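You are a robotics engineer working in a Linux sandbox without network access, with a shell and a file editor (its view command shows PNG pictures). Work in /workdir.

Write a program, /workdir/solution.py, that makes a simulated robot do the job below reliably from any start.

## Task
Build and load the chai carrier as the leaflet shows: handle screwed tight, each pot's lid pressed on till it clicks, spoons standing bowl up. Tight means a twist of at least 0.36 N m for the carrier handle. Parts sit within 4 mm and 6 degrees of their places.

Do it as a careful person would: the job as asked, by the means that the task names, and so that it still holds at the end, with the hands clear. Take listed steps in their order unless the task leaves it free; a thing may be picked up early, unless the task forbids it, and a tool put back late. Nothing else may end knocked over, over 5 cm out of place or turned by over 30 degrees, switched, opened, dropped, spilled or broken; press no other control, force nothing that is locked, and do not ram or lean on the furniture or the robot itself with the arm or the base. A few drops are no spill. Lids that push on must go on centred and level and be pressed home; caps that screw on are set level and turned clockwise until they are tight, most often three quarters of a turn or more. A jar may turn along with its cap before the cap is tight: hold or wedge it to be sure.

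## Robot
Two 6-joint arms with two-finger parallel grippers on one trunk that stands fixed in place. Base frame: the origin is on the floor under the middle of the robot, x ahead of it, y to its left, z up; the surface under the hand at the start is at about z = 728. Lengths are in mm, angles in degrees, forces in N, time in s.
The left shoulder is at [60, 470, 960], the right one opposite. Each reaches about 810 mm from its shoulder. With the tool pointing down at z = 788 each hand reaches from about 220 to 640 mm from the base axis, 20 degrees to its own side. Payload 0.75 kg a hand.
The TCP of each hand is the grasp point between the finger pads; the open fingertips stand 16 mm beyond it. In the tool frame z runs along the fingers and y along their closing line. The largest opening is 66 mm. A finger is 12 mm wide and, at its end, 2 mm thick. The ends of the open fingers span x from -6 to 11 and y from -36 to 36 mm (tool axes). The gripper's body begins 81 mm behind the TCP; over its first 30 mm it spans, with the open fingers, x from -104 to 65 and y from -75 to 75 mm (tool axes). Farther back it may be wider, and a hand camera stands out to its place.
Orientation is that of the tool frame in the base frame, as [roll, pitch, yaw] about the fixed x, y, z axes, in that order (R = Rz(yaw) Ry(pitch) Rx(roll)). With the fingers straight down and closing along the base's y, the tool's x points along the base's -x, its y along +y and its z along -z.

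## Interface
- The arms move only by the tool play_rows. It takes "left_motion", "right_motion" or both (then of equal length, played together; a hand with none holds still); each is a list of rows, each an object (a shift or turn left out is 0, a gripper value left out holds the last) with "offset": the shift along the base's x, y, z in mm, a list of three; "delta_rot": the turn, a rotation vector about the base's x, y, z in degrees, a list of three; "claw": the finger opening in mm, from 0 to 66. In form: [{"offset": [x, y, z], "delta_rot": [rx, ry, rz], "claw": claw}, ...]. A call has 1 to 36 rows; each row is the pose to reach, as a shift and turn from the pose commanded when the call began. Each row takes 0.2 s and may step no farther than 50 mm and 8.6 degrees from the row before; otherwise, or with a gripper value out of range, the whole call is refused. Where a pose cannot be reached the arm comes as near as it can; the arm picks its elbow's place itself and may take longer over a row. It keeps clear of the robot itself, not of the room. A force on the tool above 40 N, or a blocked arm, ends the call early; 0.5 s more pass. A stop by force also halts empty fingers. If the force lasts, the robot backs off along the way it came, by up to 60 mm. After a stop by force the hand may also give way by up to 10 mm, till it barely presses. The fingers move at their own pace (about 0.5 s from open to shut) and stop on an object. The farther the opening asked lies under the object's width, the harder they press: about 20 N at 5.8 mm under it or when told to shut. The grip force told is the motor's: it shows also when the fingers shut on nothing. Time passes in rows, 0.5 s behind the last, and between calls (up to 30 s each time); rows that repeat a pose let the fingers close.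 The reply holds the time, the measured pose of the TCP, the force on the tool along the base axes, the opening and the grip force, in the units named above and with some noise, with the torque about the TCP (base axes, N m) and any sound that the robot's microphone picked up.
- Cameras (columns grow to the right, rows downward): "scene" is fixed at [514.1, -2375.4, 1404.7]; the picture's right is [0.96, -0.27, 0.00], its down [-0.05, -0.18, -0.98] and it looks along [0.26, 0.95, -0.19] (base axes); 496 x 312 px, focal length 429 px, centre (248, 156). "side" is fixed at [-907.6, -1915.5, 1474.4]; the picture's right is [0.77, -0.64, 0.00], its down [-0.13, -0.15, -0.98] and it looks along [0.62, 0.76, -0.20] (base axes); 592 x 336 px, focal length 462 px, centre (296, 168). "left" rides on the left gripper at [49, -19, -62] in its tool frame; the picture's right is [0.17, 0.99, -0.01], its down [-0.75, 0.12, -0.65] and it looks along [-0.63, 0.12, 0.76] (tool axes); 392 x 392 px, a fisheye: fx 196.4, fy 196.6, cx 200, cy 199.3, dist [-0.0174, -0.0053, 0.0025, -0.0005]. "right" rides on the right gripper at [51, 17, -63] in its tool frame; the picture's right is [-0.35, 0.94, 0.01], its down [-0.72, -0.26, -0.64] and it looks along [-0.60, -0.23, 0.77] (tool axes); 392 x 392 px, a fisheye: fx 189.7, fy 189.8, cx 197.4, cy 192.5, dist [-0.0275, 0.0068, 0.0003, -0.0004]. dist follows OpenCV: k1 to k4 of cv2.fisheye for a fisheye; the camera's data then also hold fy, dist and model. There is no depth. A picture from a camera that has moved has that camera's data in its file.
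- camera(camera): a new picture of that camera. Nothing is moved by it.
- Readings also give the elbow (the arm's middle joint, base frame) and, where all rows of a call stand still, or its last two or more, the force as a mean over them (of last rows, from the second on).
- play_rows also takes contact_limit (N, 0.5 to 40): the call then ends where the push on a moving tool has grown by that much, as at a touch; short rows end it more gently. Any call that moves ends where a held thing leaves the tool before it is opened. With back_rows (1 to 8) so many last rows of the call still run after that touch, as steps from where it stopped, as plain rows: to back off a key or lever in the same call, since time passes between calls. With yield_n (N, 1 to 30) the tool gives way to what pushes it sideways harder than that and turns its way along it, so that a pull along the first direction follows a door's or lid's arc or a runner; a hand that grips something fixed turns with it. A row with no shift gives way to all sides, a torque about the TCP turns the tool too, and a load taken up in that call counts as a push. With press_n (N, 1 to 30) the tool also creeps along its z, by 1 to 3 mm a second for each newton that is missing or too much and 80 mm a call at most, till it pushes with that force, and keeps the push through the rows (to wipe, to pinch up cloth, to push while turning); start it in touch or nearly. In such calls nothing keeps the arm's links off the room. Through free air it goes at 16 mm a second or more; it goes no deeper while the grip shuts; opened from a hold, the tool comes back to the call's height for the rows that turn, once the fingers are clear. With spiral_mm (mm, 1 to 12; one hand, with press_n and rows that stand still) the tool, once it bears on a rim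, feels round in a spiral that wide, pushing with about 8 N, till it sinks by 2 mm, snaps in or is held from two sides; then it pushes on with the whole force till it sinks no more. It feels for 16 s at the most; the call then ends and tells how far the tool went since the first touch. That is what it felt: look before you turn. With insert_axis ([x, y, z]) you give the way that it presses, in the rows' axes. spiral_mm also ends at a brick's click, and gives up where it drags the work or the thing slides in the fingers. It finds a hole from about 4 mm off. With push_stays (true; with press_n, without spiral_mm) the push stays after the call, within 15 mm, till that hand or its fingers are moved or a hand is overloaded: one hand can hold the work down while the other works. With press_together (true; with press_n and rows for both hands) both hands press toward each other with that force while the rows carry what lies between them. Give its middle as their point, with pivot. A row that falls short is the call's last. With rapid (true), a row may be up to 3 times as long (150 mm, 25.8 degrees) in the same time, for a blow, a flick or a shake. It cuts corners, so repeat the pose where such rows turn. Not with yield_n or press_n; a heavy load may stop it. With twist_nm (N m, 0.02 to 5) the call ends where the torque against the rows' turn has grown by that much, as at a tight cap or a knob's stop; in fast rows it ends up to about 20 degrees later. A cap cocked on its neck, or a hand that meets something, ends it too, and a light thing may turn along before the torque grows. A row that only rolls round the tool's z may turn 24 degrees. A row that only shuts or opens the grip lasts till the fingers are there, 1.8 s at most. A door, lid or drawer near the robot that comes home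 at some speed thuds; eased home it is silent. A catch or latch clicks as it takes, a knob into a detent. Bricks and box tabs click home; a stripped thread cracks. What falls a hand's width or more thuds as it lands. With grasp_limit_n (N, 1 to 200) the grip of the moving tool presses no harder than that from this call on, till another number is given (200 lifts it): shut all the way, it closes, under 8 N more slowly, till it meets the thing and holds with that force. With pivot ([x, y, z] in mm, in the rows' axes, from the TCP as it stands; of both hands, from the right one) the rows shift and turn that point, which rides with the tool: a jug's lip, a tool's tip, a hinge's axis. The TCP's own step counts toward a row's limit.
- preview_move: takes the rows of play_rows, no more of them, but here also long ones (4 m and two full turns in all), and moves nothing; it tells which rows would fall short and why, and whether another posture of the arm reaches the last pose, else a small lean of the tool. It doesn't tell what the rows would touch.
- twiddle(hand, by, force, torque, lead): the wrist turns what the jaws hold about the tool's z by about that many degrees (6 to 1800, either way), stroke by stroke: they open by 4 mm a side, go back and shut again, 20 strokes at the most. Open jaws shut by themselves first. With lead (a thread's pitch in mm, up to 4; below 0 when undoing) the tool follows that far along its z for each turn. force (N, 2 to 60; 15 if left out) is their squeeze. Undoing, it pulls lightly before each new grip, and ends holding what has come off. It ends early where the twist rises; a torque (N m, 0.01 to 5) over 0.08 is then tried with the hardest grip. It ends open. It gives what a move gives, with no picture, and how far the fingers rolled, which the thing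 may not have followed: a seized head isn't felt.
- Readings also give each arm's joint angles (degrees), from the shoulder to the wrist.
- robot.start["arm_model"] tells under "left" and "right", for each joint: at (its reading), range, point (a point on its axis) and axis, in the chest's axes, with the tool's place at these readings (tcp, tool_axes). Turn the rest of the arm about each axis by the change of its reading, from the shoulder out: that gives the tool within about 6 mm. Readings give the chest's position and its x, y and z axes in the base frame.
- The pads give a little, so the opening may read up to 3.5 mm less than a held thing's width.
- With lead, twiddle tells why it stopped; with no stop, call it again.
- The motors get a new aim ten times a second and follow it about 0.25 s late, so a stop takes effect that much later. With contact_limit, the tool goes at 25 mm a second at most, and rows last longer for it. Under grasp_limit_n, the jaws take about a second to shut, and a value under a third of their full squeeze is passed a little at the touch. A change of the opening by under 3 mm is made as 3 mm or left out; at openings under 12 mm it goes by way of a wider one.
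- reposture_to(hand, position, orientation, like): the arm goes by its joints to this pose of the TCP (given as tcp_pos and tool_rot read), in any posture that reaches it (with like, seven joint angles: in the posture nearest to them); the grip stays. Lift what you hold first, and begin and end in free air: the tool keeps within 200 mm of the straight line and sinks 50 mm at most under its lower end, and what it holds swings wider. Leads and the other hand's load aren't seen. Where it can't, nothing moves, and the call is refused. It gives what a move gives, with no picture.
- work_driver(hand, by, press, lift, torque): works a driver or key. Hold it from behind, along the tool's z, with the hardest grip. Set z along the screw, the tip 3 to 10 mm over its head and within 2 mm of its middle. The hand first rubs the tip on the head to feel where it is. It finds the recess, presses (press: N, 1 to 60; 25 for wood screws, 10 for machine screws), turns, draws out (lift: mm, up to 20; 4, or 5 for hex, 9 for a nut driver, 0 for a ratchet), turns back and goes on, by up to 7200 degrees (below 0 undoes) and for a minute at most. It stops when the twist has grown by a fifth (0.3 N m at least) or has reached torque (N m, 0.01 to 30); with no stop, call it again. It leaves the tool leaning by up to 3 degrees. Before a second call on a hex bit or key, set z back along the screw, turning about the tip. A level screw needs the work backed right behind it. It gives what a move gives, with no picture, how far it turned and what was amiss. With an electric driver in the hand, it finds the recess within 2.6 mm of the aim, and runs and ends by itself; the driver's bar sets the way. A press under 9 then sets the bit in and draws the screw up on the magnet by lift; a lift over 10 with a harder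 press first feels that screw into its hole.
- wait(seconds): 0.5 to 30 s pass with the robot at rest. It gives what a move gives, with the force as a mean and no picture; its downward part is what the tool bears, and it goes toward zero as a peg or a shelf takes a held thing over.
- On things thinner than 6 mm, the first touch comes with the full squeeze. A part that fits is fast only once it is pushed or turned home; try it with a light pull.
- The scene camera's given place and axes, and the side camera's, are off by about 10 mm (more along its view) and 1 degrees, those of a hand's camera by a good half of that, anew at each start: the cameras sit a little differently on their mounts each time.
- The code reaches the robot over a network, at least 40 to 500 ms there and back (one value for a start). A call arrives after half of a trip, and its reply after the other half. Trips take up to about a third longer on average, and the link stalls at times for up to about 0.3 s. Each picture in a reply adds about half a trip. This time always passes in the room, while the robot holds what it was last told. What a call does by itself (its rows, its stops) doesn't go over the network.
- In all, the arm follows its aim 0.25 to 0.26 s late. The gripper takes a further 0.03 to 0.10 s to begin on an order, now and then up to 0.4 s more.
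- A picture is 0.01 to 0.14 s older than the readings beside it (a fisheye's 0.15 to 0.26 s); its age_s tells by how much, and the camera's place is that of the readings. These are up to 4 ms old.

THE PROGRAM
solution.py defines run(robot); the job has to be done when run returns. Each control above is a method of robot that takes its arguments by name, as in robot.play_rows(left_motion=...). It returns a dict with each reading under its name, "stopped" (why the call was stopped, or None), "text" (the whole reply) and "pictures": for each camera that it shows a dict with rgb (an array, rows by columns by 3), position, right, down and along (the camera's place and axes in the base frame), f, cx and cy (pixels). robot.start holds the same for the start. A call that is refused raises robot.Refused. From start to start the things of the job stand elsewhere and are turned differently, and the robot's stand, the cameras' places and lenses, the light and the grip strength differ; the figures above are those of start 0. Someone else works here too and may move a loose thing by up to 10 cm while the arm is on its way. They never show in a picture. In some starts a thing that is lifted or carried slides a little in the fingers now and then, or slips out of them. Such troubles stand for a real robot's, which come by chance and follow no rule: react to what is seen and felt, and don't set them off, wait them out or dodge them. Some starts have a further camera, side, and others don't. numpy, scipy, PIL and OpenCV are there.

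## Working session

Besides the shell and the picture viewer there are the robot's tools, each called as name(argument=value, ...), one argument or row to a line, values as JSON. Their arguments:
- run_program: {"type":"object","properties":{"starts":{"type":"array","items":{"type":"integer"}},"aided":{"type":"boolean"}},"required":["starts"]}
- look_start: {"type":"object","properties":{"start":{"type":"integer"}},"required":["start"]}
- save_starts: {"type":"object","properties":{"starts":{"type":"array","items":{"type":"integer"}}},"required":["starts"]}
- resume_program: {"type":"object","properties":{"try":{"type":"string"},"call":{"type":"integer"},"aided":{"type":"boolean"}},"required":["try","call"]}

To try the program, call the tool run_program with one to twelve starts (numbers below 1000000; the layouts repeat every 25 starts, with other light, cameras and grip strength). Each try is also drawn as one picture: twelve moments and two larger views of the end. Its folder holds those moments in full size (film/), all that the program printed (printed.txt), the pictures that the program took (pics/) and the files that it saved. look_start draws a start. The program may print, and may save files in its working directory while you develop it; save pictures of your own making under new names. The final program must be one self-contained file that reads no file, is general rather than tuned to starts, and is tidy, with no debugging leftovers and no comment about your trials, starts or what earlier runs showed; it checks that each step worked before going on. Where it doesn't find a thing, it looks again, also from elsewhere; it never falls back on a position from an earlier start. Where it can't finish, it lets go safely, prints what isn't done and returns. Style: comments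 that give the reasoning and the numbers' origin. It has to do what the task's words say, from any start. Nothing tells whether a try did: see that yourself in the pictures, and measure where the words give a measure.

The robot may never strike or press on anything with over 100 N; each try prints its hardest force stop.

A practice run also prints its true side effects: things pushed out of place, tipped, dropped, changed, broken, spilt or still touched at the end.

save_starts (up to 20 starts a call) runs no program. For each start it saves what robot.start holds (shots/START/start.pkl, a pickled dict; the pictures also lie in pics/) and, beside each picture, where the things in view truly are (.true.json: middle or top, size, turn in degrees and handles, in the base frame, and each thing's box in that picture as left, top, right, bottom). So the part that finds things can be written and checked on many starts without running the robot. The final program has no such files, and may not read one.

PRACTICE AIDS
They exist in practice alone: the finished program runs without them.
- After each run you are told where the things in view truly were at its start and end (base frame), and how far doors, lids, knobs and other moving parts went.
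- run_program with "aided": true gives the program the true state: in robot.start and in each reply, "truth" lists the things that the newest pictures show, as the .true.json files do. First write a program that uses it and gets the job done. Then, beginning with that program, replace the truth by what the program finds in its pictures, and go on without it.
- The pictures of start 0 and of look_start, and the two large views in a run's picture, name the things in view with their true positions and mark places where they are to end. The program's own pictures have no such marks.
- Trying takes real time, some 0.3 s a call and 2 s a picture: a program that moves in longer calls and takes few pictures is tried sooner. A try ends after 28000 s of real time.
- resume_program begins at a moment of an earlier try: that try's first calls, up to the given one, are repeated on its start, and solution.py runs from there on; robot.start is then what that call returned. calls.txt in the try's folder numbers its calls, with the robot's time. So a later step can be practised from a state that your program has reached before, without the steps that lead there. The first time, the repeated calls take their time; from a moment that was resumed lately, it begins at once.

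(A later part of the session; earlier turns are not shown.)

```bash
cd /workdir && cat src/50_room.py src/55_survey.py src/60_plan.py
```

```text
# --------------------------------------------------------------------------------------
# What stands where, and ways through it.
# --------------------------------------------------------------------------------------
# The rest of the hand in tool axes, as convex pieces (from the task's figures and from
# pictures of one hand by the other): the fingers' rail, the wrist, the bracket on its back.
HAND_BODY = [box((-30, 25), (-75, 75), (-76, -102)), box((-32, 28), (-30, 30), (-100, -215)),
             box((-104, -30), (-23, 23), (-88, -137))]
CAMERA_BODY = box((-14, 14), (-14, 14), (3, -20))  # in the camera's axes
# The robot's own deck, where rows are cut short: it ends at x = 180 and z = 840.
DECK = np.vstack([rod([x, -600, 820], [x, 600, 820], 21, 15) for x in (160, 125)]
                 + [spheres(box([100], (-470, 470), [860]), 70)])
# A way leaves each of its ends by one of these steps aside, and then by one of the rises.
SIDESTEPS = [0 * Z, *[far * heading(angle) + 15 * Z for far in (35, 75) for angle in range(0, 360, 45)]]
RISES = (0, 50, 100, 160, 220)


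def hand_pieces(arm):
    return HAND_BODY + [apply(arm.told_mount, CAMERA_BODY)]


def clearance(poses, pieces, obstacles, floor=-np.inf):
    """Least gap between the convex pieces, at each of the poses, and the spheres or the
    floor. Gaps over 30 mm are not told apart."""
    gap = np.full(len(poses), 30.0)
    for piece in pieces if len(poses) else []:
        corners = apply(poses, piece)
        gap = np.minimum(gap, corners[..., 2].min(1) - floor)
        reach = obstacles[:, 3:] + 30
        near = obstacles[np.all((obstacles[:, :3] + reach > corners.min((0, 1)))
                                & (obstacles[:, :3] - reach < corners.max((0, 1))), 1)]
        apart = cdist(corners.mean(1), near[:, :3]) - near[:, 3] - norm(piece - piece.mean(0)).max()
        i, j = np.nonzero(apart < gap[:, None])
        local = np.einsum("nij,ni->nj", poses[i, :3, :3], near[j, :3] - origin(poses)[i])
        faces = faces_of(piece)
        np.minimum.at(gap, i, (local @ faces[:, :3].T + faces[:, 3]).max(1) - near[j, 3])
    return gap


class Room:
    """The table and everything on it, as spheres that the hands keep away from."""

    def __init__(self, robot):
        self.arms = [Arm(robot, "left"), Arm(robot, "right")]
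        self.table = TABLE_ABOUT
        # Till the table has been surveyed, nothing goes lower than the tallest part stands.
        self.floor = TABLE_ABOUT + 160
        self.centre = None  # the spot of the table where the ring plate lay
        self.ground = None  # the sides of the patch of table that the parts stood on
        self.things, self.fixtures = [], [DECK]
        self.failed = []  # tool poses at which something went wrong

    def all(self, name):
        return [thing for thing in self.things if thing.name == name]

    def one(self, name):
        if not self.all(name):
            raise Trouble(f"the {name} is nowhere to be seen")
        return self.all(name)[0]

    def loose(self, name):
        return [thing for thing in self.all(name) if thing.seat is None]

    def carrier(self):
        return [thing for thing in self.things if thing.seat is not None or thing.kind == "base"]

    def nearest_arm(self, point):
        return min(self.arms, key=lambda arm: norm(origin(arm.shoulder) - point))

    def resting(self):
        return [thing for thing in self.things if all(thing is not arm.held for arm in self.arms)]

    def other(self, arm):
        return self.arms[arm is self.arms[0]]

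    def obstacles(self, ignore=()):
        return np.vstack([t.spheres() for t in self.resting() if t not in ignore] + self.fixtures)

    def body_of(self, arm):
        """An arm's hand, forearm and load, as an obstacle to the other arm."""
        wrist = apply(arm.pose, -HAND * Z)
        parts = [spheres(apply(arm.pose, np.vstack(finger_pieces(arm.width) + hand_pieces(arm))), 12),
                 rod(apply(arm.pose, -70 * Z), wrist, 35, 25), rod(wrist, arm.reply[arm.side + "_elbow"], 45, 40)]
        if arm.held:
            arm.held.pose = arm.pose @ arm.in_hand
            parts.append(arm.held.spheres())
        return np.vstack(parts)

    def home(self, arm):
        """Out to the arm's own side, high over the table and out of the other's way."""
        return arm.solve(aimed(origin(arm.nominal) + [300, -60 * arm.sign, 50], -12 * arm.sign, 10))[0]

    def raised(self, arm, q, rise):
        """The way straight up from a posture, drawn in toward the shoulder where it must be."""
        pose = arm.true_pose(q)
        for back in (0, 0.3, 0.6, 1.0) if rise else ():
            path = arm.straight(shift(rise * (Z - back * heading(arm.outward(origin(pose))))) @ pose, q, 20)
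            if path is not None:
                return path
        return []

    def route(self, arm, goal):
        """Motor angles that lead to a posture without touching anything, or None."""
        pieces = finger_pieces(arm.width) + hand_pieces(arm)
        if arm.held:
            pieces += [apply(arm.in_hand, piece) for piece in arm.held.shape.pieces]
        obstacles = np.vstack([self.obstacles(), self.body_of(self.other(arm))])
        ends = arm.true_pose(np.array([arm.q, goal]))
        end_gaps = clearance(ends, pieces, obstacles, self.floor)

        def lack(path):
            """How much of its safe distance a path lacks at the worst; 1 is a touch."""
            path = np.array(path)
            poses = arm.true_pose(np.vstack([path, (path[1:] + path[:-1]) / 2]))
            if np.abs(np.diff(path, axis=0)).max(initial=0) > 31 or self.spills(arm, poses):
                return np.inf
            # 22 mm allows for sag and cut corners; near the ends, what they leave will do.
            away = cdist(origin(poses), origin(ends))
            need = np.minimum(22, (np.minimum(end_gaps - 2, 10) + 0.12 * np.maximum(away - 40, 0)).min(1))
            # Away from the ends, stay over the glasses too: one may have been moved.
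            aside = cdist(origin(poses)[:, :2], origin(ends)[:, :2]).min(1)
            floor = np.maximum(self.floor, self.table + 80 * (aside > 80))
            return max(0, ((need - clearance(poses, pieces, obstacles, floor)) / np.maximum(need, 5)).max())

        def exits(q, steps):
            """The best way out to each height."""
            legs = [[q] + leg for step in steps
                    for leg in [arm.straight(shift(step) @ arm.true_pose(q), q, 12)] if leg]
            legs = [leg for leg in legs if lack(leg) < 0.6] or [[q]]
            return [min((leg + self.raised(arm, leg[-1], rise) for leg in legs), key=lack) for rise in RISES]

        best = (0.6, None)
        for steps, via in ((SIDESTEPS[:1], []), (SIDESTEPS, []), (SIDESTEPS, [self.home(arm)])):
            if not via:
                lasts = exits(goal, steps)
                pairs = [(first, last[::-1]) for first in exits(arm.q, steps) for last in lasts]
            for path, last in sorted(pairs, key=lambda pair: len(pair[0] + pair[1])):
                for q in via + last[:1]:
                    path = path + self.sweep(arm, path[-1], q)
                path = path + last[1:]
                best = min(best, (lack(path), path[1:]), key=lambda pair: pair[0])
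                if best[0] < 0.1:
                    return best[1]
        note('tight route', best[0])  #DEV
        return best[1]

    def spills(self, arm, poses):
        return arm.held and arm.held.kind == "pot" and \
            lean(poses @ arm.in_hand).max() > lean(arm.pose @ arm.in_hand) + 12

    def sweep(self, arm, start, goal):
        """Evenly from one posture to another, with an open pot kept upright if possible."""
        count = int(np.max(np.abs(goal - start) / [3.5, 3.5, 4.5, 7, 6, 7])) + 1
        path = np.linspace(start, goal, count + 1)[1:]
        if arm.held and arm.held.kind == "pot":
            for q in path[:-1]:
                pose = arm.true_pose(q)
                righting = np.degrees(np.cross(axis_of(pose @ arm.in_hand), Z)) @ pose[:3, :3]
                upright, ok = arm.solve(pose @ twist(np.r_[0, 0, 0, righting]))
                if ok:
                    q[:] = upright
        return list(path)

    def travel(self, arm, goal):
        path = self.route(arm, goal)
        if path is None:
            raise Trouble(f"no free way for the {arm.side} arm")
        stopped = arm.follow(path)
        if stopped:
            raise Trouble(f"the {arm.side} arm was stopped on its way: {stopped}")
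        arm.fix_command()

    def park(self, arm):
        if norm(origin(arm.pose) - origin(arm.true_pose(self.home(arm)))) > 30:
            self.travel(arm, self.home(arm))

    def look_at(self, arm, point, swing=0, tilt=5, away=210):
        """Take a picture of a spot, from about `away` with the least tilt that the arm can
        reach. Gives it in a list, which is empty if there is no way there."""
        if not self.other(arm).held:
            self.park(self.other(arm))
        for more in (0, 50, 100):
            tilts = np.arange(tilt, 62, 4.0)
            q, ok = arm.solve(aimed(point, arm.outward(point) + swing, tilts)
                              @ shift(np.outer(away + more + tilts, [0.08, 0, -1])))
            for goal in q[ok][:4:3]:
                if clearance(arm.true_pose(goal[None]), finger_pieces(arm.width) + hand_pieces(arm),
                             self.obstacles(), self.floor) > 12 and self.route(arm, goal) is not None:
                    self.travel(arm, goal)
                    return [arm.look()]
        return []


# --------------------------------------------------------------------------------------
# Keeping track of the things.
# --------------------------------------------------------------------------------------
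# What the job needs, the easiest to tell first, since each rules out its spot for the rest.
STOCK = {"plate": 1, "base": 1, "glass": 6, "block": 1, "green lid": 1, "white lid": 1,
         "green pot": 1, "white pot": 1, "handle": 1, "sleeve": 1, "spoon": 2}
CROSSWISE = np.arange(-135, -45, 1.2)  # the turns of what is laid out facing the robot
# Spots that each arm looks at on its side: ahead of the plate's rest and to the side of it,
# the least tilt of the hand, and how far it swings round from its straight way there.
SURVEY = [(170, 70, 25, 0), (300, 200, 25, -35), (350, 250, 30, 0), (320, 280, 25, 35), (300, 370, 20, 0),
          (150, 370, 10, 0), (160, 240, 15, 0), (10, 230, 5, 0), (0, 360, 5, 0)]


def survey(room, swing=0):
    """Pictures of the whole working area."""
    views = []
    for arm in room.arms[::-1]:
        for ahead, aside, tilt, more in SURVEY:
            views += room.look_at(arm, room.centre + [ahead, aside * arm.sign, 0], swing + more * arm.sign, tilt)
    return views


def map_clutter(room, views):
    """What has no part in the job: two leaflets at the back, and to the right two bowls,
    beyond which stands a tiffin frame some 230 mm tall."""
    def around(kind, xs, ys, count, yaws=None):
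        grid = level_grid(xs, ys, CELL) + room.centre * [1, 1, 0]
        return [Thing(kind, pose) for score, pose in
                guesses(kind, RESTS[kind][0], views, grid, room.table, count, yaws) if score > 0.15]

    bowls = around("bowl", (-50, 480), (-720, -340), 2)
    room.things += bowls + around("leaflet", (200, 620), (-400, 400), 1, CROSSWISE) \
        + around("leaflet", (180, 720), (-1000, -300), 1, CROSSWISE)
    for bowl in bowls:
        room.fixtures.append(spheres(bowl.middle + box((-60, 0, 60), [-130], (0, 60, 120, 180)), 45))


def take_stock(room, views, ways=1):
    """Search the views for whatever is still missing. Gives the names that stay missing."""
    grid = level_grid((-200, 520), (-620, 500), CELL) + room.centre * [1, 1, 0]
    for name, count in STOCK.items():
        lack = count - len(room.all(name))
        if lack and name == "spoon" and room.all("block"):
            room.things += standing_spoons(room.one("block"), views, room.table, room.resting(), lack)
            lack = (count - len(room.all(name))) * (ways > 1)
        if lack:
            room.things += search(name, views, grid, room.table, room.resting(), ways + (name == "handle"), lack,
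                                  CROSSWISE if name in ("plate", "base", "block") else None)
    if room.ground is None:
        room.ground = ConvexHull(np.vstack([apply(thing.pose, thing.shape.corners)[:, :2]
                                            for thing in room.things if thing.name in STOCK])).equations
    return [name for name, count in STOCK.items() if len(room.all(name)) < count]


# --------------------------------------------------------------------------------------
# Choosing how to hold a thing, so that one grip serves both to take and to place it.
# --------------------------------------------------------------------------------------
class Grips:
    """Tool poses in a thing's axes, each with its cost, the width between the pads, and
    the opening to come with."""

    def __init__(self, *families):
        rows = []
        for point, azimuths, tilts, short, width, opening, cost, *rolled in families:
            azimuth, tilt, roll = combos(azimuths, tilts, (0, 180))
            # The pads' middle line lies 2.5 mm off the TCP.
            poses = aimed(point, azimuth, tilt, roll + sum(rolled)) @ shift([-2.5, 0, -short])
            rows.append((poses, cost + (tilt / 50)**2, 0 * tilt + width, 0 * tilt + opening))
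        self.poses, self.costs, self.widths, self.openings = map(np.concatenate, zip(*rows))


TILTS = np.arange(0, 71, 7)
GRIPS = {  # where the fingers aim, azimuths, tilts, how far short the TCP stays, width, opening, cost
    # A glass at the limit of the reach is taken with the very tips.
    "glass": Grips((72 * Z, [0], TILTS, 0, 54, 66, 0), (76 * Z, [0], TILTS[7:], 12, 54, 66, 1.5),
                   *[(79 * Z, [0], (56, 60, 64, 68), short, 52, 66, short / 5) for short in (19, 23, 27)]),
    "pot": Grips((60 * Z, [0], TILTS, 2, 49.5, 66, 0)),
    "lid": Grips((24.5 * Z, [0], TILTS, 6.5, 16, 34, 0)),
    "sleeve": Grips((26 * Z, [0], TILTS, 3, 22, 40, 0)),
    "spoon": Grips((102 * Z, [0], TILTS, 7, 6, 24, 0)),
    # The handle by its stem, by its bar from above, or, as it lies, across its bar.
    "handle": Grips(*[(z * Z, [90], np.arange(35, 127, 7), 10, 8, 26, cost) for z, cost in ((62, 0), (42, 0.3), (85, 0.3))],
                    (70 * Z, [70, 110], np.arange(42, 127, 14), 11.5, 8, 20, 0.8),
                    (105 * Z, [90], np.arange(76, 127, 14), 10, 8, 26, 1),
                    (BAR_HEIGHT * Z, [0], TILTS[:4], 4, 18.5, 40, 0),
                    *[([x, 0, BAR_HEIGHT], np.arange(48, 133, 14), [90], 9, 17, 36, 1, 90) for x in (20, -20)]),
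    # The plate is held by a web between two holes; the nearer its middle, the less it droops.
    "plate": Grips(([50, 0, -1.5], [0, 180], TILTS[:6], 6, 28, 50, 0),
                   ([0, 40, -1.5], [90, 270], TILTS[:6], 6, 48, 66, 0.2),
                   *[([89, y, -1.5], [90, 270], TILTS[:6], 6, 26, 48, 0.8) for y in (40, -40)]),
    "rest": Grips(*[([89, y, 10], [90, 270], TILTS[:8], 9, 12, 34, abs(y) / 100) for y in (45, 24, -24, -45)]),
}
# What is built in is only pulled or held still: the plate by any web, the handle by its bar
# from any side or by its stem above the glasses.
CARRIER_GRIPS = {
    "plate": Grips(*[([x, 0, -1.5], [0, 180], TILTS[:8], 6, 28, 50, 0) for x in (50, 128, -50, -128)],
                   *[([0, y, -1.5], [90, 270], TILTS[:8], 6, 48, 66, 0) for y in (40, -40)]),
    "handle": Grips((85 * Z, np.arange(0, 360, 15), TILTS[6:], 6, 9, 28, 0),
                    *[(BAR_HEIGHT * Z, [azimuth], TILTS[:6], 2, 18.5, 40, 0.3, azimuth) for azimuth in range(0, 360, 20)]),
}
# The turns about its own z under which a thing is the same to take, and the same once placed.
ANY_TURN, HALF_TURN = turn(2, np.arange(0, 360, 10)), turn(2, np.array([0, 180]))
ROUND = ("glass", "pot", "lid", "sleeve")
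BACK = 48.0  # the hand comes and goes along its fingers from this far off
# How far a thing is lifted to come free, or lowered to go home: the depth of its seat and more.
STROKE = {"glass": 52, "pot": 52, "lid": 25, "sleeve": 66, "spoon": 52, "handle": 30, "plate": 30, "rest": 30}


def grips_for(arm, thing):
    grips = copy.copy((GRIPS if thing.seat is None else CARRIER_GRIPS)[thing.kind])
    if arm.held is thing:
        grips.poses, grips.openings = inv(arm.in_hand)[None], np.array([min(arm.width + 12, WIDE_OPEN)])
    return grips


def rate(room, arm, thing, places, obstacles):
    """The cost of every grip (last axis) on a thing at each of several poses; infinite
    where the hand cannot get there, or cannot come and go freely."""
    grips, stroke = grips_for(arm, thing), STROKE[thing.kind]
    reserve = 0 if arm.held is thing else 2.5  # a grip never comes out quite as planned
    poses = places[:, None] @ grips.poses
    stops = np.array([poses, poses @ shift(-BACK / 2 * Z), poses @ shift(-BACK * Z),
                      shift(stroke / 2 * Z) @ poses, shift(stroke * Z) @ poses])
    q, far = backward(arm.shoulder, stops)
    # Room to the limits for later corrections, roughly in millimetres at the fingers.
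    spare = np.minimum(q - arm.zeros - JOINT_LOW, JOINT_HIGH + arm.zeros - q) * [4, 4, 2, 0.6, 0.6, 0.6]
    spare = np.minimum(spare.min(-1), WRIST_REACH - far).min(0)
    body = hand_pieces(arm)
    ok = (spare > reserve) & (np.abs(q - q[0]).max((0, -1)) < 35) & (clearance(grips.poses, body, thing.shape.spheres) > reserve)
    gap = np.full(ok.shape, -2.0)
    gap[ok] = clearance(stops[:, ok].reshape(-1, 4, 4), body, obstacles, room.table).reshape(5, -1).min(0) - 4
    for opening in np.unique(grips.openings):
        some = (gap > -2) & (grips.openings == opening)
        fingers = clearance(stops[:, some].reshape(-1, 4, 4), finger_pieces(opening), obstacles, room.table)
        gap[some] = np.minimum(gap[some], fingers.reshape(5, -1).min(0))
    cost = 1.5 * np.exp(-gap / 5) + np.exp(-np.abs(spare) / 8) + (q[0, ..., 3] / 110)**2 + (q[0, ..., 5] / 300)**2
    for pose in room.failed:  # what has gone wrong once is tried another way
        cost += np.exp(-norm(origin(poses) - origin(pose)) / 60 - norm(norm(poses[..., :3, :3] - pose[:3, :3])) / 0.6)
    return np.where(gap > reserve - 2, cost, np.inf)


def free_spots(room, thing, obstacles, least_gap=10):
    """Poses in which a thing can be put down for a while, apart from everything else. Only
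    the ground between the parts as first seen is known to be bare table."""
    if thing.kind == "spoon" and lean(thing.pose) < 20:  # it is just turned where it stands
        return thing.pose @ ANY_TURN[1:18:2]
    pose, _, period = RESTS[thing.kind][0]
    pose = shift(-apply(pose, thing.shape.middle) * [1, 1, 0]) @ pose
    grid, found = box(range(-400, 480, 16), range(-96, 330, 16), [0]), []
    axes = shift(room.centre) @ turn(2, bearing(axis_of(room.one("base").pose, 0)))
    for yaw in np.arange(0, period or 1, 30):
        poses = axes @ shift(grid) @ turn(2, yaw) @ pose
        beyond = apply(poses, thing.shape.corners)[..., :2] @ room.ground[:, :2].T + room.ground[:, 2]
        gap = np.minimum(clearance(poses, thing.shape.pieces, obstacles), least_gap + 10 - beyond.max((1, 2)))
        while gap.max() > least_gap:
            found.append(poses[gap.argmax()])
            gap[norm(grid - grid[gap.argmax()]) < (90 if period == 360 else 40)] = 0
    if thing.kind == "sleeve":  # small enough to stand between the holes of the ring plate
        found += list(room.one("plate").pose @ shift(box([0], (29, -29), [0])))
    return np.reshape(found, (-1, 4, 4))


class Plan:
    """The cheapest way for one of the arms to take a thing to one of the targets. Where no
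    single grip serves well, it leads to a spot where another grip or arm can take over.
    `later` are the obstacles at the time of placing, if they differ from those now."""
    EXTRA_MOVE = 2.5

    def __init__(self, room, thing, targets, arms=None, later=None, relay=False):
        arms = arms or room.arms
        grips = grips_for(arms[0], thing)
        # What is built in cannot be turned end for end.
        alike = HALF_TURN[:1] if thing.seat is not None else ANY_TURN if thing.kind in ROUND else HALF_TURN

        def costs(places, obstacles=room.obstacles([thing])):  # by place, then by arm and grip
            rates = [rate(room, arm, thing, places.reshape(-1, 4, 4), obstacles) + grips.costs / 2 for arm in arms]
            return np.hstack(rates).reshape(*places.shape[:-2], -1)

        self.thing = thing
        taking, placing = costs(thing.pose @ alike), costs(targets) if later is None else costs(targets, later)
        self.cost, self.final = (taking.min(0) + placing.min(0)).min(), True
        if relay and self.cost > 2 * self.EXTRA_MOVE and taking.min() < np.inf:
            spots = free_spots(room, thing, room.obstacles([thing]))[:, None] @ alike[::2 if thing.kind in ROUND else 1]
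            if len(spots):
                passing = np.array([costs(spot) for spot in spots])
                best = passing.min(1)
                onward = (best + placing.min(0)).min(1) + self.EXTRA_MOVE
                onward = np.minimum(onward, ((best[:, None] + best).min(2) + onward).min(1) + self.EXTRA_MOVE)
                total = (best + taking.min(0)).min(1) + onward
                if total.min() < self.cost:
                    self.cost, self.final = total.min(), False
                    targets, placing = spots[total.argmin()], passing[total.argmin()]
        choice = (taking.min(0) + placing.min(0)).argmin()
        side, i = divmod(choice, len(grips.poses))
        turned = alike[taking[:, choice].argmin()]
        self.grip, self.target = turned @ grips.poses[i], targets[placing[:, choice].argmin()] @ inv(turned)
        self.arm, self.width, self.opening = arms[side], grips.widths[i], grips.openings[i]
```

```bash
cd /workdir && cat src/70_skills.py src/80_job.py src/dev.py
```

```text
# --------------------------------------------------------------------------------------
# Taking and placing.
# --------------------------------------------------------------------------------------
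def level(pose, height):
    """The pose set level at a height."""
    return shift([*origin(pose)[:2], height]) @ turn(2, bearing(axis_of(pose, 0)))


def move_carrier(room, pose):
    room.one("base").pose = pose
    for thing in room.things:
        if thing.seat is not None:
            thing.pose = pose @ thing.seat


def locate_carrier(room, views, spot=0 * Z):
    """Measure the carrier anew, by the ring plate once that is on. Whatever calibration has
    left over is taken up so that the given spot of the carrier comes out right."""
    base, plate = room.one("base"), room.one("plate")
    part, seat = (base, np.eye(4)) if plate.seat is None else (plate, plate.seat)
    guess = level(base.pose, room.table)
    fit = Fit(part.shape.outline, guess @ seat, views, (8, 8, 2, 0.4, 0.4, 3), (8, 6, 4, 3, 2, 2),
              [thing for thing in room.things if thing is not part], guess @ shift(spot))
    pose = fit.pose @ inv(seat) @ shift(spot)
    note('carrier', fit.share, fit.count, untwist(inv(guess @ shift(spot)) @ pose))  #DEV
    if fit.share > 0.5 and fit.count > 50:
        move_carrier(room, level(pose, origin(pose)[2]) @ shift(-spot))
        return True
    return False


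def check_hold(room, arm):
    """Look how the thing sits in the fingers. Gives the picture."""
    view, thing = arm.look(), arm.held
    best = None
    for slide, swing in ((0, 0), (6, 0), (0, 8), (0, -8), (13, 0), (4, 18), (4, -18)):
        guess = shift(-slide * Z) @ view.tool @ turn(1, swing) @ arm.in_hand
        fit = Fit(thing.shape.outline, guess, [view], (4, 0.8, 4, 1.5, 5, 1.5), about=view.tool)
        if best is None or fit.share > best.share + 0.03:
            best = fit
    note('hold', thing.name, best.share, best.count, untwist(inv(view.tool) @ best.pose @ inv(arm.in_hand)), arm.width)  #DEV
    if best.share > 0.4:
        arm.in_hand = inv(view.tool) @ best.pose
    thing.pose = view.tool @ arm.in_hand
    record('hold', view.index, thing.name, thing.pose)  #DEV
    return view


def grasp(room, plan):
    """Go to a thing, look once more, and close the fingers on it."""
    thing, arm, grip = plan.thing, plan.arm, plan.grip
    note('PLAN', thing.name, arm.side, plan.final, plan.cost, 180 - lean(thing.pose @ grip), 180 - lean(plan.target @ grip), origin(grip), origin(plan.target))  #DEV
    if plan.cost == np.inf:
        raise Trouble(f"no hand can get at the {thing.name}")
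    if not room.other(arm).held:
        room.park(room.other(arm))
    arm.grip(plan.opening)
    room.travel(arm, arm.solve(thing.pose @ grip @ shift(-BACK * Z))[0])
    view = arm.look()
    found = refit(thing, [view], room.resting())
    note('seen', thing.name, found.merit, untwist(shift(-thing.middle) @ found.pose @ inv(thing.pose) @ shift(thing.middle)))  #DEV
    record('seen', view.index, thing.name, found.pose)  #DEV
    if found.merit < 1:
        raise Trouble(f"the {thing.name} is not where it was")
    thing.pose = found.pose
    goal = thing.pose @ grip
    arm.settle(goal @ shift(-36 * Z), within=1.5)
    arm.move(goal, step=8)
    arm.settle(goal, within=1.2, tries=2)
    note('at', untwist(inv(goal) @ arm.pose))  #DEV
    width = arm.grip(0)
    note('width', width, untwist(inv(goal) @ arm.pose))  #DEV
    if not plan.width - 5 < width < plan.width + 4:
        raise Trouble(f"the fingers closed to {width} mm on the {thing.name}")
    arm.held, arm.held_width, arm.in_hand = thing, width, inv(arm.pose) @ thing.pose
    arm.in_hand[1, 3] = inv(plan.grip)[1, 3]  # the fingers have centred it


def pushing(arm, force):
    """The change of the motors' aims that makes the hand push with a force."""
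    slope = slopes_of(lambda q: origin(arm.true_pose(q)), arm.q)[1]
    return np.degrees(np.degrees(force @ slope) / 1000 / JOINT_STIFFNESS)


def enter(arm, rim):
    """Lower what is held through the pose at which it meets the rim of its seat. Where it
    lands on the rim, feel round in widening circles with a light push till it sinks."""
    arm.settle(shift(3.5 * Z) @ rim, within=0.6)
    note('over', origin(arm.pose) - origin(rim))  #DEV
    arm.move(shift(-7 * Z) @ rim, step=2.5)
    for radius in (1.0, 1.8, 2.6, 3.5, None):
        off = origin(arm.pose) - origin(rim)
        note('enter', radius, off, *feel(arm))  #DEV
        if off[2] < -3.8 or radius is None:
            return off[2] < -3.8
        spots = np.vstack([radius * heading(np.arange(0, 361, 40) + 100 * radius), 0 * Z])
        arm.follow(arm.solve(shift(spots) @ rim)[0], effort=pushing(arm, -3.5 * Z))


THREAD_START = PLATE_SEAT + 5  # the handle drops this far onto the stud before it has to be turned
# How far above its seat a part meets the rim of the hole, the stud, or the pot.
ENTRY = {"glass": PLATE_SEAT - TRAY_FLOOR, "pot": PLATE_SEAT - TRAY_FLOOR, "spoon": PLATE_SEAT - 6,
         "sleeve": STUD_TOP - TRAY_FLOOR, "plate": STUD_TOP - PLATE_SEAT + 3, "handle": STUD_TOP - THREAD_START, "lid": 8}


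def best_place(room, arm, targets):
    """Which of the targets suits the way that the thing is held."""
    costs = rate(room, arm, arm.held, targets, room.obstacles())[:, 0]
    if costs.min(initial=np.inf) == np.inf:
        raise Trouble(f"the {arm.held.name} cannot be placed as it is held")
    return targets[costs.argmin()]


def hover(room, arm, seat):
    """Bring what is held over its seat, and look at both. Gives the hand's pose for the seat."""
    base, entry = room.one("base"), ENTRY[arm.held.kind]
    room.travel(arm, arm.solve(shift((entry + 14) * Z) @ base.pose @ seat @ inv(arm.in_hand))[0])
    view = check_hold(room, arm)
    locate_carrier(room, [view], origin(seat) + entry * Z)
    record('carrier', view.index, 'base' if room.one('plate').seat is None else 'plate', base.pose if room.one('plate').seat is None else room.one('plate').pose)  #DEV
    return base.pose @ seat @ inv(arm.in_hand)


def release(arm):
    thing = arm.let_go()
    arm.grip(arm.width + 12)
    arm.move(arm.pose @ shift(-BACK * Z), step=10)
    return thing


def pick(room, plan):
    grasp(room, plan)
    plan.arm.move(shift(STROKE[plan.thing.kind] * Z) @ plan.arm.pose, step=10)
    check_hold(room, plan.arm)


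def put_down(room, arm, target):
    """Set what is held on the table."""
    room.travel(arm, arm.solve(shift(25 * Z) @ target @ inv(arm.in_hand))[0])
    check_hold(room, arm)
    goal = target @ inv(arm.in_hand)
    arm.move(shift(6 * Z) @ goal, step=8)
    arm.move(shift(-4 * Z) @ goal, step=3)
    note('put', origin(arm.pose) - origin(goal))  #DEV
    thing = release(arm)
    thing.pose = target
    found = refit(thing, [arm.look()], room.resting())
    note('set down', found.merit, found.middle - thing.middle)  #DEV
    if found.merit < 1:
        raise Trouble(f"the {thing.name} is not where it was put down")
    thing.pose = found.pose


def fetch(room, thing, seats):
    """Take a part, by way of other spots if need be, in a grip that suits one of the seats.
    Gives the arm and that seat."""
    base = room.one("base")
    for _ in range(4):
        plan = Plan(room, thing, base.pose @ seats, relay=thing.kind != "plate")
        if plan.final:
            pick(room, plan)
            return plan.arm, inv(base.pose) @ best_place(room, plan.arm, base.pose @ seats)
        if thing.kind == "spoon" and lean(thing.pose) < 20:
            spin = inv(thing.pose) @ plan.target
            grasp(room, plan)
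            plan.arm.move(thing.pose @ spin @ inv(plan.arm.in_hand))
            release(plan.arm)
        else:
            pick(room, plan)
            put_down(room, plan.arm, plan.target)
    raise Trouble(f"no grip on the {thing.name} leads to its place")


def insert(room, thing, spot, play=3.5):
    """Fetch a part and lower it into its seat, which it has to reach within `play`."""
    arm, seat = fetch(room, thing, shift(spot) @ (HALF_TURN if thing.kind == "plate" else ANY_TURN))
    for _ in range(2):
        goal = hover(room, arm, seat)
        rim = shift(ENTRY[thing.kind] * Z) @ goal
        if thing.kind == "lid":
            home = press_on(arm, goal)
        else:
            if enter(arm, rim):
                arm.move(shift(-3 * Z) @ goal, step=6)
            home = (origin(arm.pose) - origin(goal))[2] < play
        note('down', home, origin(arm.pose) - origin(goal), rel(thing.kind, spot))  #DEV
        if home:
            release(arm)
            thing.seat = seat
            return inspect(room, thing, [arm.look()])
        arm.move(shift(14 * Z) @ rim, step=8)
    raise Trouble(f"the {thing.name} does not go into its place")


def press_on(arm, goal):
    """Set a lid on its pot, and press ever harder till it clicks."""
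    arm.settle(shift(12 * Z) @ goal, within=0.6)
    arm.heard = ""
    arm.move(shift(-2 * Z) @ goal, step=2.5)
    for force in (8, 14, 20, 26, 32, None):
        note('press', force, origin(arm.pose) - origin(goal), *feel(arm), rel('lid', [128, 0, 70]))  #DEV
        if "click" in arm.heard or force is None:
            break
        arm.follow([arm.q], effort=pushing(arm, -force * Z))
    arm.follow([arm.q])
    return "click" in arm.heard


def inspect(room, thing, views):
    """Make sure that a part sits in its seat."""
    locate_carrier(room, views, origin(thing.seat))
    thing.pose = room.one("base").pose @ thing.seat
    found = refit(thing, views, room.resting(), (4, 4, 4, 2, 2, 10))
    note('INSPECT', thing.name, found.merit, found.in_view, found.middle - thing.middle, lean(found.pose), rel(thing.kind, origin(thing.seat)))  #DEV
    record('seen', views[0].index, thing.name, found.pose)  #DEV


# --------------------------------------------------------------------------------------
# The job.
# --------------------------------------------------------------------------------------
CARRIER_BODY = box((-165, 165), (-77, 77), (0, PLATE_SEAT))
LOADED_CARRIER = np.vstack([SHAPES["base"].spheres, rod(40 * Z, 150 * Z, 6, 10), spheres(ring(174 * Z, 32, 16)[:, :3], 9)]
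                           + [rod(hole + 30 * Z, hole + 75 * Z, 29, 15) for hole in BIG_HOLES]
                           + [rod(hole + 40 * Z, hole + 115 * Z, 12, 10) for hole in SPOON_HOLES])


def tow_way(room, goal):
    """Poses by which the carrier slides to about the goal, keeping as far as it can from
    what stands beside its way, and the least gap. Found stage by stage on a lattice."""
    base = room.one("base")
    stages = int(norm(origin(goal) - origin(base.pose)) / 8) + 2
    line = np.array([between(base.pose, goal, part) for part in np.linspace(0, 1, stages)])
    side, yaw = combos(np.arange(-60, 61, 4), np.arange(-22.5, 23, 1.5))
    poses = line[:, None] @ shift(np.outer(side, X)) @ turn(2, yaw)
    others = room.obstacles(room.carrier() + room.all("rest"))
    gaps = np.array([clearance(row, [CARRIER_BODY], others) for row in poses])
    costs = np.exp(-gaps / 4) + 0.01 * ((side / 30)**2 + (yaw / 10)**2)
    # In the end one hand has to stand upright over the stud: 560 mm from its shoulder at most.
    far = np.min([norm((origin(poses[-1]) - origin(arm.shoulder))[:, :2]) for arm in room.arms], 0)
    costs[-1] = 4 * costs[-1] + 0.1 * np.maximum(far - 555, 0)
    steps = cdist(*[np.c_[side / 4, yaw / 1.5]] * 2)
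    steps = np.where(steps < 1.5, 0.004 * steps, np.inf)
    total, came = np.where((side == 0) & (yaw == 0), 0, np.inf), []
    for cost in costs[1:]:
        came.append((total + steps).argmin(1))
        total = (total + steps).min(1) + cost
    way = [total.argmin()]
    for before in came[::-1]:
        way.insert(0, before[way[0]])
    return poses[np.arange(stages), way], gaps[np.arange(stages), way].min()


def tow(room, plan, way):
    """Slide the carrier along a way, holding it by one of its parts."""
    arm, part = plan.arm, plan.thing
    grasp(room, plan)
    move_carrier(room, part.pose @ inv(part.seat))
    q, ok = arm.solve(way @ inv(way[0]) @ arm.pose)
    if not ok.all():
        raise Trouble("the carrier's way is out of reach")
    arm.follow(q[1:])
    note('towed', untwist(inv(arm.true_pose(q[-1])) @ arm.pose), tsay('base'))  #DEV
    arm.follow([arm.q])
    release(arm)
    move_carrier(room, part.pose @ inv(part.seat))
    locate_carrier(room, [arm.look()])
    room.park(arm)


def trade_places(room, part, way, spots=None):
    """One hand holds the plate's rest out of the way while the other slides the carrier;
    then the rest goes on one of the spots, or anywhere free."""
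    rest = room.one("rest")
    # It has to be taken up again from there past the loaded carrier.
    others = room.obstacles(room.carrier() + [rest])
    later = np.vstack([others, spheres(apply(way[-1], LOADED_CARRIER[:, :3]), LOADED_CARRIER[:, 3])])
    if spots is None:
        spots = free_spots(room, rest, later, 4)
    targets = (spots[:, None] @ HALF_TURN).reshape(-1, 4, 4)
    liftings = [Plan(room, rest, targets, [arm], later) for arm in room.arms]
    towings = [Plan(room, part, way[-1:] @ part.seat, [arm], others) for arm in room.arms[::-1]]
    lifting, towing = min(zip(liftings, towings), key=lambda plans: plans[0].cost + plans[1].cost)
    if lifting.cost + towing.cost == np.inf:
        raise Trouble("the hands cannot reach both the carrier and the plate's rest")
    pick(room, lifting)
    room.park(lifting.arm)
    tow(room, towing, way)
    put_down(room, lifting.arm, lifting.target)
    room.park(lifting.arm)


def bring_near(room):
    """The base stands too far off for an upright hand, so it takes the place of the rest."""
    views = [view for arm in room.arms for view in room.look_at(arm, room.centre)]
    grid = level_grid((-150, 150), (-200, 200), CELL) + room.centre * [1, 1, 0]
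    room.things += search("rest", views, grid, room.table, room.resting(), yaws=CROSSWISE)
    room.rest_home, room.base_home = (level(room.one(name).pose, room.table) for name in ("rest", "base"))
    way, gap = tow_way(room, room.rest_home)
    note('tow gap', gap)  #DEV
    trade_places(room, room.one("plate"), way)


def put_back(room):
    base = room.one("base")
    way = np.array([between(level(base.pose, room.table), room.base_home, part) for part in np.linspace(0, 1, 30)])
    trade_places(room, room.one("handle"), way, room.rest_home @ shift(box((0, -15, 15), (0, -15, 15), [0])))


def fit_sleeve(room):
    insert(room, room.one("sleeve"), TRAY_FLOOR * Z)


def fit_plate(room):
    insert(room, room.one("plate"), PLATE_SEAT * Z)


def set_handle(room):
    insert(room, room.one("handle"), THREAD_START * Z)


def load_glass(room, x, y):
    """Of the glasses that suit the hole about equally, take one from the right: the holes
    that are left for later are hard to reach from there."""
    seat = np.array([x, y, TRAY_FLOOR])
    targets = room.one("base").pose @ shift(seat) @ ANY_TURN[::2]
    insert(room, min(room.loose("glass"), key=lambda glass: min(Plan(room, glass, targets).cost, 9)
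                     + glass.middle[1] / 200), seat)


def load_pot(room, colour, y):
    insert(room, room.one(colour + " pot"), [128, y, TRAY_FLOOR])


def press_lid(room, colour, y):
    insert(room, room.one(colour + " lid"), [128, y, 66])


def load_spoon(room, y):
    targets = room.one("base").pose @ shift([0, y, 6]) @ ANY_TURN
    insert(room, min(room.loose("spoon"), key=lambda spoon: Plan(room, spoon, targets, relay=True).cost), [0, y, 6])


# The task asks for 0.36 N m. The wrist's own friction reads as 0.1 more, and a margin is added.
TIGHT = 0.62
PITCH = 1.25  # an M8 thread


def turn_bar(arm):
    """One stroke clockwise, a call at a time since a thread comes tight within a few degrees.
    Gives the twist at its end."""
    arm.follow([arm.q], effort=pushing(arm, -3 * Z))
    twist_felt = 0.0
    while twist_felt < TIGHT and arm.q[5] < 156:
        arm.play([arm.command @ turn(2, min(16 if twist_felt < 0.2 else 2.5, 160 - arm.q[5]))])
        twist_felt = arm.reply[arm.side + "_torque"][2]
        if twist_felt > .17: note('twist', arm.q[5], *feel(arm), tsay('handle'), tsay('base'))  #DEV
    arm.follow([arm.q - 0.5 * np.eye(6)[5]])
    return twist_felt


def tighten_handle(room):
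    """One hand holds the carrier by its plate while the other turns the bar from above."""
    handle, plate = room.one("handle"), room.one("plate")
    arm = room.nearest_arm(handle.middle)
    holder = room.other(arm)
    room.fixtures.append(rod(apply(handle.pose, 270 * Z), apply(handle.pose, 370 * Z), 130, 30))  # the turning hand
    plan = Plan(room, plate, plate.pose[None], [holder])
    room.fixtures.pop()
    grasp(room, plan)
    arm.grip(44)
    grips = aimed((BAR_HEIGHT + 2) * Z, np.array([0, 180]), 0)
    q, ok = arm.solve(shift(BACK * Z) @ handle.pose @ grips)
    choice = np.where(ok, q[:, 5], np.inf).argmin()
    room.travel(arm, q[choice])
    found = refit(handle, [arm.look()], slack=(5, 5, 3, 1, 1, 12))
    if found.merit < 1:
        raise Trouble("the handle does not stand on the stud")
    goal = frame(apply(found.pose, origin(grips[0])), -Z, axis_of(found.pose @ grips[choice], 0))
    for _ in range(14):  # half a turn each; the thread is about four turns long
        arm.move(goal, step=10)
        arm.settle(goal, within=1.2, tries=2)
        if not 13 < arm.grip(0) < 23:
            raise Trouble("the fingers missed the handle's bar")
        begin = arm.q[5]
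        tight = turn_bar(arm) >= TIGHT
        note('stroke', arm.q[5], origin(arm.pose) - origin(goal), *feel(arm), tsay('handle'), tsay('base'))  #DEV
        goal = goal @ turn(2, arm.q[5] - begin) @ shift((arm.q[5] - begin) / 360 * PITCH * Z)
        arm.grip(44)
        up = arm.straight(shift(32 * Z) @ goal, step=12)
        arm.follow(up + ([] if tight else list(np.linspace(up[-1], up[-1] - 180 * np.eye(6)[5], 24))))
        if tight:
            break
        goal = goal @ turn(2, 180)
    release(holder)
    handle.seat = level(inv(room.one("base").pose) @ goal, PLATE_SEAT)
    move_carrier(room, plate.pose @ inv(plate.seat))
    if not tight:
        raise Trouble("the handle turns but does not come tight")


# The leaflet's steps. Far holes are filled before near ones, which would be in the hand's way.
STEPS = [("the sleeve on the stud", fit_sleeve), ("the ring plate on the base", fit_plate),
         ("the carrier within reach", bring_near), ("the handle on the stud", set_handle),
         ("the handle tight", tighten_handle),
         *[(f"glass {i + 1} in its hole", load_glass, *hole[:2])
           for i, hole in enumerate(box((50, -50, -128), (40, -40), [0]))],
         *[(f"the {colour} {what}", step, colour, y)
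           for what, step in (("pot in its hole", load_pot), ("lid pressed on", press_lid))
           for colour, y in (("white", 40), ("green", -40))],
         ("the far spoon in its hole", load_spoon, 58), ("the near spoon in its hole", load_spoon, -58),
         ("the plate's rest back in its place", put_back)]


# ---------------- development only ----------------
import pickle, time, traceback, sys, io
np.set_printoptions(precision=1, suppress=True, linewidth=220)
DEV = {'views': [], 'calls': 0, 'log': [], 'truth': {}, 'clock': 0, 'rec': []}
def _fmt(a): return round(float(a), 2) if isinstance(a, (float, np.floating)) else a
def note(*a): print(f"[{DEV['calls']}/{len(DEV['views'])}]", *map(_fmt, a))
def record(tag, *a): DEV['rec'].append((tag, DEV['calls'], len(DEV['views']), a))
class Spy:
    def __init__(s, robot): s._r = robot; s.start = robot.start; s.Refused = robot.Refused
    def __getattr__(s, name):
        f = getattr(s._r, name)
        def call(**kw):
            r = f(**kw); DEV['calls'] += 1
            DEV.update({k: v for k, v in r.items() if k.endswith(('_tcp_pos', '_grip_force'))})
            if 'truth' in r:
                for t in r['truth']:
                    old = [o for o in DEV['truth'] if o['name'] == t['name'] and all(norm(np.subtract(o['centre'], n['centre'])) > 9 for n in r['truth'] if n['name'] == t['name'])]
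                    d = [round(norm(np.subtract(DEV[a + '_tcp_pos'], t['centre']))) for a in ('left', 'right')]
                    held = any(DEV[a + '_grip_force'] > 5 and k < 130 for a, k in zip(('left', 'right'), d))
                    if old and not held and not DEV.get('quiet') and all(norm(np.subtract(o['centre'], t['centre'])) > 9 for o in DEV['truth'] if o['name'] == t['name']):
                        note('!!MOVED', t['name'], old[0]['centre'], t['centre'], t['tilt'], 'hands', d)
                DEV['truth'] = r['truth']
            DEV['clock'] = r.get('clock', DEV['clock'])
            DEV['log'].append((DEV['calls'], name, kw, {k: v for k, v in r.items() if k not in ('pictures',)}))
            extra = {k: v for k, v in r.items() if not k.startswith(('left_', 'right_', 'chest', 'head', 'left joints', 'right joints')) and k not in ('text', 'truth', 'pictures', 'clock', 'taken') and v}
            if extra: note('   robot says', extra)
            return r
        return call
_look = Arm.look
def _devlook(self):
    v = _look(self); v.index = len(DEV['views']); v.truth = DEV['truth']; v.call = DEV['calls']; DEV['views'].append(v); return v
Arm.look = _devlook
_follow = Arm.follow
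def _devfollow(self, path, **o):
    q0 = self.q.copy(); r = _follow(self, path, **o)
    record('follow', self.side, q0, np.array(path), self.q.copy(), self.aim(), self.sense.copy(), self.command_known, r, getattr(self.held, 'name', None)); return r
Arm.follow = _devfollow
def feel(a): return np.r_[a.reply[a.side + '_wrist_force']], 100 * np.r_[a.reply[a.side + '_torque']], a.width, a.reply[a.side + '_grip_force']
View.__getstate__ = lambda s: {k: v for k, v in s.__dict__.items() if k != 'tone'}
class _P(pickle.Pickler):
    def persistent_id(s, o):
        if isinstance(o, Spy): return 'ROBOT'
        if isinstance(o, type) and globals().get(o.__name__) is o and o.__module__ == Arm.__module__: return o.__name__
def dump(name, obj):
    with open(name, 'wb') as f: _P(f).dump(obj)
def load(name, robot=None):
    class U(pickle.Unpickler):
        def persistent_load(s, pid): return robot if pid == 'ROBOT' else globals()[pid]
    return U(open(name, 'rb')).load()
def checkpoint(tag, obj):
    dump(f'ck_{tag}.pkl', (DEV['calls'], obj)); note('CHECKPOINT', tag, 'call', DEV['calls'], 'clock', DEV['clock'])
def restore(path, robot):
    DEV['calls'], obj = load(path, robot); return obj
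def true(name): return [t for t in DEV['truth'] if name in t['name']]
def tsay(name): return [(t['centre'], t['yaw'], t['tilt']) for t in true(name)]
def run(robot):
    t0 = time.time(); DEV['truth'] = robot.start.get('truth', {})
    try: experiment(Spy(robot))
    except Exception: print(traceback.format_exc())
    finally:
        dump('views.pkl', DEV['views']); dump('log.pkl', DEV['log']); dump('rec.pkl', DEV['rec'])
        print('real', round(time.time() - t0), 'cpu', round(time.process_time())); print(' ' * 3000)
```

```bash
cd /workdir && cat tools/off.py tools/ov.py tools/ed.py p.sh q.sh; ./p.sh 026 | tail -40
```

```text
import glob,sys,types,time
from common import *
np.set_printoptions(precision=2,suppress=True,linewidth=220)
for f in sorted(glob.glob('/workdir/src/[0-9]*.py')): exec(compile(open(f).read(),f,'exec'))
class FakeRobot:
    def __init__(s,d): s.start=d
def over(view,outs=(),k=3,crop=None,mask=False,gamma=1):
    im=np.uint8((np.asarray(view.rgb)/255.)**gamma*255)
    if mask is not False:
        m=view.clear if mask is True else mask
        im=im.copy();im[(cv2.dilate(m,np.ones((3,3)))-m)>0]=(0,0,255)
    im=cv2.resize(im,None,fx=k,fy=k,interpolation=cv2.INTER_CUBIC)
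    for o,col in zip(outs,[(0,255,0),(255,0,255),(0,255,255),(255,255,0)]*20):
        for u in view.project(np.asarray(o)[:,:3]): cv2.circle(im,tuple(np.int32(((u+.5)*k-.5)*8)),8,col,-1,cv2.LINE_AA,3)
    if crop is not None:
        c=np.int32(view.project(np.asarray(crop[0],float))*k);h=int(crop[1]*k);im=np.pad(im,((h,h),(h,h),(0,0)));c=np.clip(c,0,392*k).astype(int);im=im[c[1]:c[1]+2*h,c[0]:c[0]+2*h]
    return im[::-1,::-1]
exec(compile(open('/workdir/src/dev.py').read(),'/workdir/src/dev.py','exec'))
np.set_printoptions(precision=2,suppress=True,linewidth=220)
def rd(run,name): return load(glob.glob(f'/workdir/runs/{run}')[0]+f'/{name}.pkl')
def pin(view,at,half,n=400,outs=(),gamma=1,up=Z):
    "virtual pinhole picture looking at a point, +-half mm wide there"
    at=np.asarray(at,float);d=unit(at-view.eye);r=unit(np.cross(d,up));dn=np.cross(d,r)
    u,v=np.meshgrid(*[np.linspace(-half,half,n)]*2)
    px=view.project(at+u[...,None]*r+v[...,None]*dn)
    im=cv2.remap(view.rgb,np.float32(px),None,cv2.INTER_CUBIC);im=np.uint8((im/255.)**gamma*255)
    for o,col in zip(outs,[(0,255,0),(255,0,255),(0,255,255),(255,255,0)]*20):
        P=np.asarray(o)[:,:3]-view.eye;P=P/(P@d)[:,None]*norm(at-view.eye)
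        for a,b in zip(P@r,P@dn): cv2.circle(im,(int((a/half+1)/2*(n-1)*8),int((b/half+1)/2*(n-1)*8)),8,col,-1,cv2.LINE_AA,3)
    return im
def wire(piece,n=8):
    h=ConvexHull(piece);E=set()
    for s,nb,eq in zip(h.simplices,h.neighbors,h.equations):
        for k in range(3):
            if eq[:3]@h.equations[nb[k]][:3]<.999: E.add(tuple(sorted(np.delete(s,k))))
    return np.vstack([np.linspace(piece[a],piece[b],n) for a,b in E])
def surveys(pat='0[01][923]_start*'):
    return sorted([d.split('/')[-2] for d in glob.glob(f'/workdir/runs/{pat}/ck_sur.pkl')],key=lambda d:int(d.split('start')[1]))
def sur(d):
    V=rd(d,'views');_,(room,plate,G)=rd(d,'ck_sur');DEV['truth']=V[-1].truth;return V,room,plate,G
from off import *
# ov.py RUN idx : overlays of recorded fits
V=rd(sys.argv[1],'views');R=rd(sys.argv[1],'rec');idx=eval('np.r_['+sys.argv[2]+']');n=int(sys.argv[3]) if len(sys.argv)>3 else 4
ims=[]
for i in idx:
    if i>=len(V): continue
    v=V[i];outs=[placed(a[2],SHAPES[a[1].split()[-1]].outline(apply(inv(a[2]),v.eye))) for tag,_,_,a in R if tag in('hold','seen','carrier') and a[0]==v.index]
    ims.append(cv2.putText(over(v,outs,k=4/n,gamma=.8).copy(),str(v.index),(5,20),0,.6,(255,255,0),2))
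save('a',grid(ims,min(n,len(ims))))
def sub(f,*pairs):
    f='/workdir/'+(f if '/' in f else 'src/'+f);s=open(f).read()
    for a,b in zip(pairs[::2],pairs[1::2]):
        if isinstance(a,tuple):
            assert s.count(a[0])==1,(f,a[0],s.count(a[0]));i=s.index(a[0]);j=s.index(a[1],i+1) if a[1] else len(s);s=s[:i]+b+s[j:]
        else:
            assert s.count(a)==1,(f,a,s.count(a));s=s.replace(a,b)
    open(f,'w').write(s)
#!/bin/bash
cat /workdir/runs/$1*/printed.txt | cut -c1-${2:-220} | grep -v -e '^ *$' -e '[~^]\{3\}' | tr -s ' ' | sed 's,array,,g'
#!/bin/bash
/workdir/p.sh $1 ${2:-150} | grep -v -e '] at ' -e '] width' -e '] over' -e '] carrier' -e '] twist' -e '] stroke'
[543/9] seen white pot 2.62 [ 0.6 1.7 0.4 -0. 0. -0. ]
[546/9] at [ 0.6 -0.4 -0.1 0.1 -0. 0.1]
[547/9] width 48.3 [0.2 0.1 0. 0.1 0.2 0.2]
[549/10] hold white pot 0.88 72 [-1.5 -0. 1.6 -0. 1.8 0. ] 48.3
[552/11] hold white pot 0.92 70 [ 0.8 -0.2 -1.8 -0.2 -1.6 0.2] 48.3
[552/11] carrier 0.88 158 [ 0.9 -0.5 0.8 0.1 -0.4 -0.3]
[557/11] over [2.4 0.3 3.1]
[558/11] enter 1.0 [ 1.4 1.2 -0.9] [ 1.6 -0.5 8.9] [-10. 13. 13.] 48.1 32.8
[559/11] enter 1.8 [-2.8 1.9 -3.3] [14.4 8.1 -3. ] [ 7. 19. 26.] 48.1 31.9
[560/11] enter 2.6 [-2.1 2.3 -3.9] [-14.3 -4.3 4.6] [ 1. -18. -29.] 48.1 32.7
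[561/11] down True [-0.5 2.1 1.2] [(([128.8, 42.8]), 4.0, 4)]
[564/12] carrier 0.83 222 [ 0.3 0.3 1.3 -0.1 -0.4 0.3]
[564/12] INSPECT white pot 2.14 0.62 [ 0. 1.1 -2. ] 2.59 [(([129.8, 42.7]), 5.0, 0)]
[564/12] CHECKPOINT 12 call 564 clock 862.0
[564/12] PLAN green pot left False 5.3 21.01 21.0 [ 2.6 -1.5 61. ] [504.4 -12.4 727.8]
[569/13] seen green pot 1.61 [-0.6 2. -0.1 -0. 0. 0. ]
[572/13] at [-0.2 -0.1 -0.5 -0.2 -0.1 -0. ]
[573/13] width 47.8 [-0.1 -0.2 -0.5 -0.2 -0.1 -0. ]
[575/14] hold green pot 0.92 26 [ -5.1 0.6 4.1 -0.1 -17.6 0.1] 47.8
[578/15] hold green pot 1.0 26 [ 1.1 -0.4 -0.3 0. -6.2 -0.1] 47.8
[580/15] put [17.2 5.5 21. ]
[581/15] !!MOVED green fennel pot [527.0, -11.0, 793.0] [533.0, -24.0, 764.0] 0 hands [53, 483]
[583/16] set down 0 [-2.2 -3.3 -0. ]
Traceback (most recent call last):
 File "solution.py", line 1919, in run
 try: experiment(Spy(robot))
 File "solution.py", line 1946, in experiment
 go(begin(robot,'/workdir/runs/025_start1/ck_10.pkl'),10)
 File "solution.py", line 1944, in go
 step(room,*args);checkpoint(str(i+1),(room,None))
 File "solution.py", line 1779, in load_pot
 insert(room, room.one(colour + " pot"), [128, y, TRAY_FLOOR])
 File "solution.py", line 1624, in insert
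 arm, seat = fetch(room, thing, shift(spot) @ (HALF_TURN if thing.kind == "plate" else ANY_TURN))
 File "solution.py", line 1618, in fetch
 put_down(room, plan.arm, plan.target)
 File "solution.py", line 1598, in put_down
 raise Trouble(f"the {thing.name} is not where it was put down")
<run_path>.Trouble: the green pot is not where it was put down
real 132 cpu 8
```

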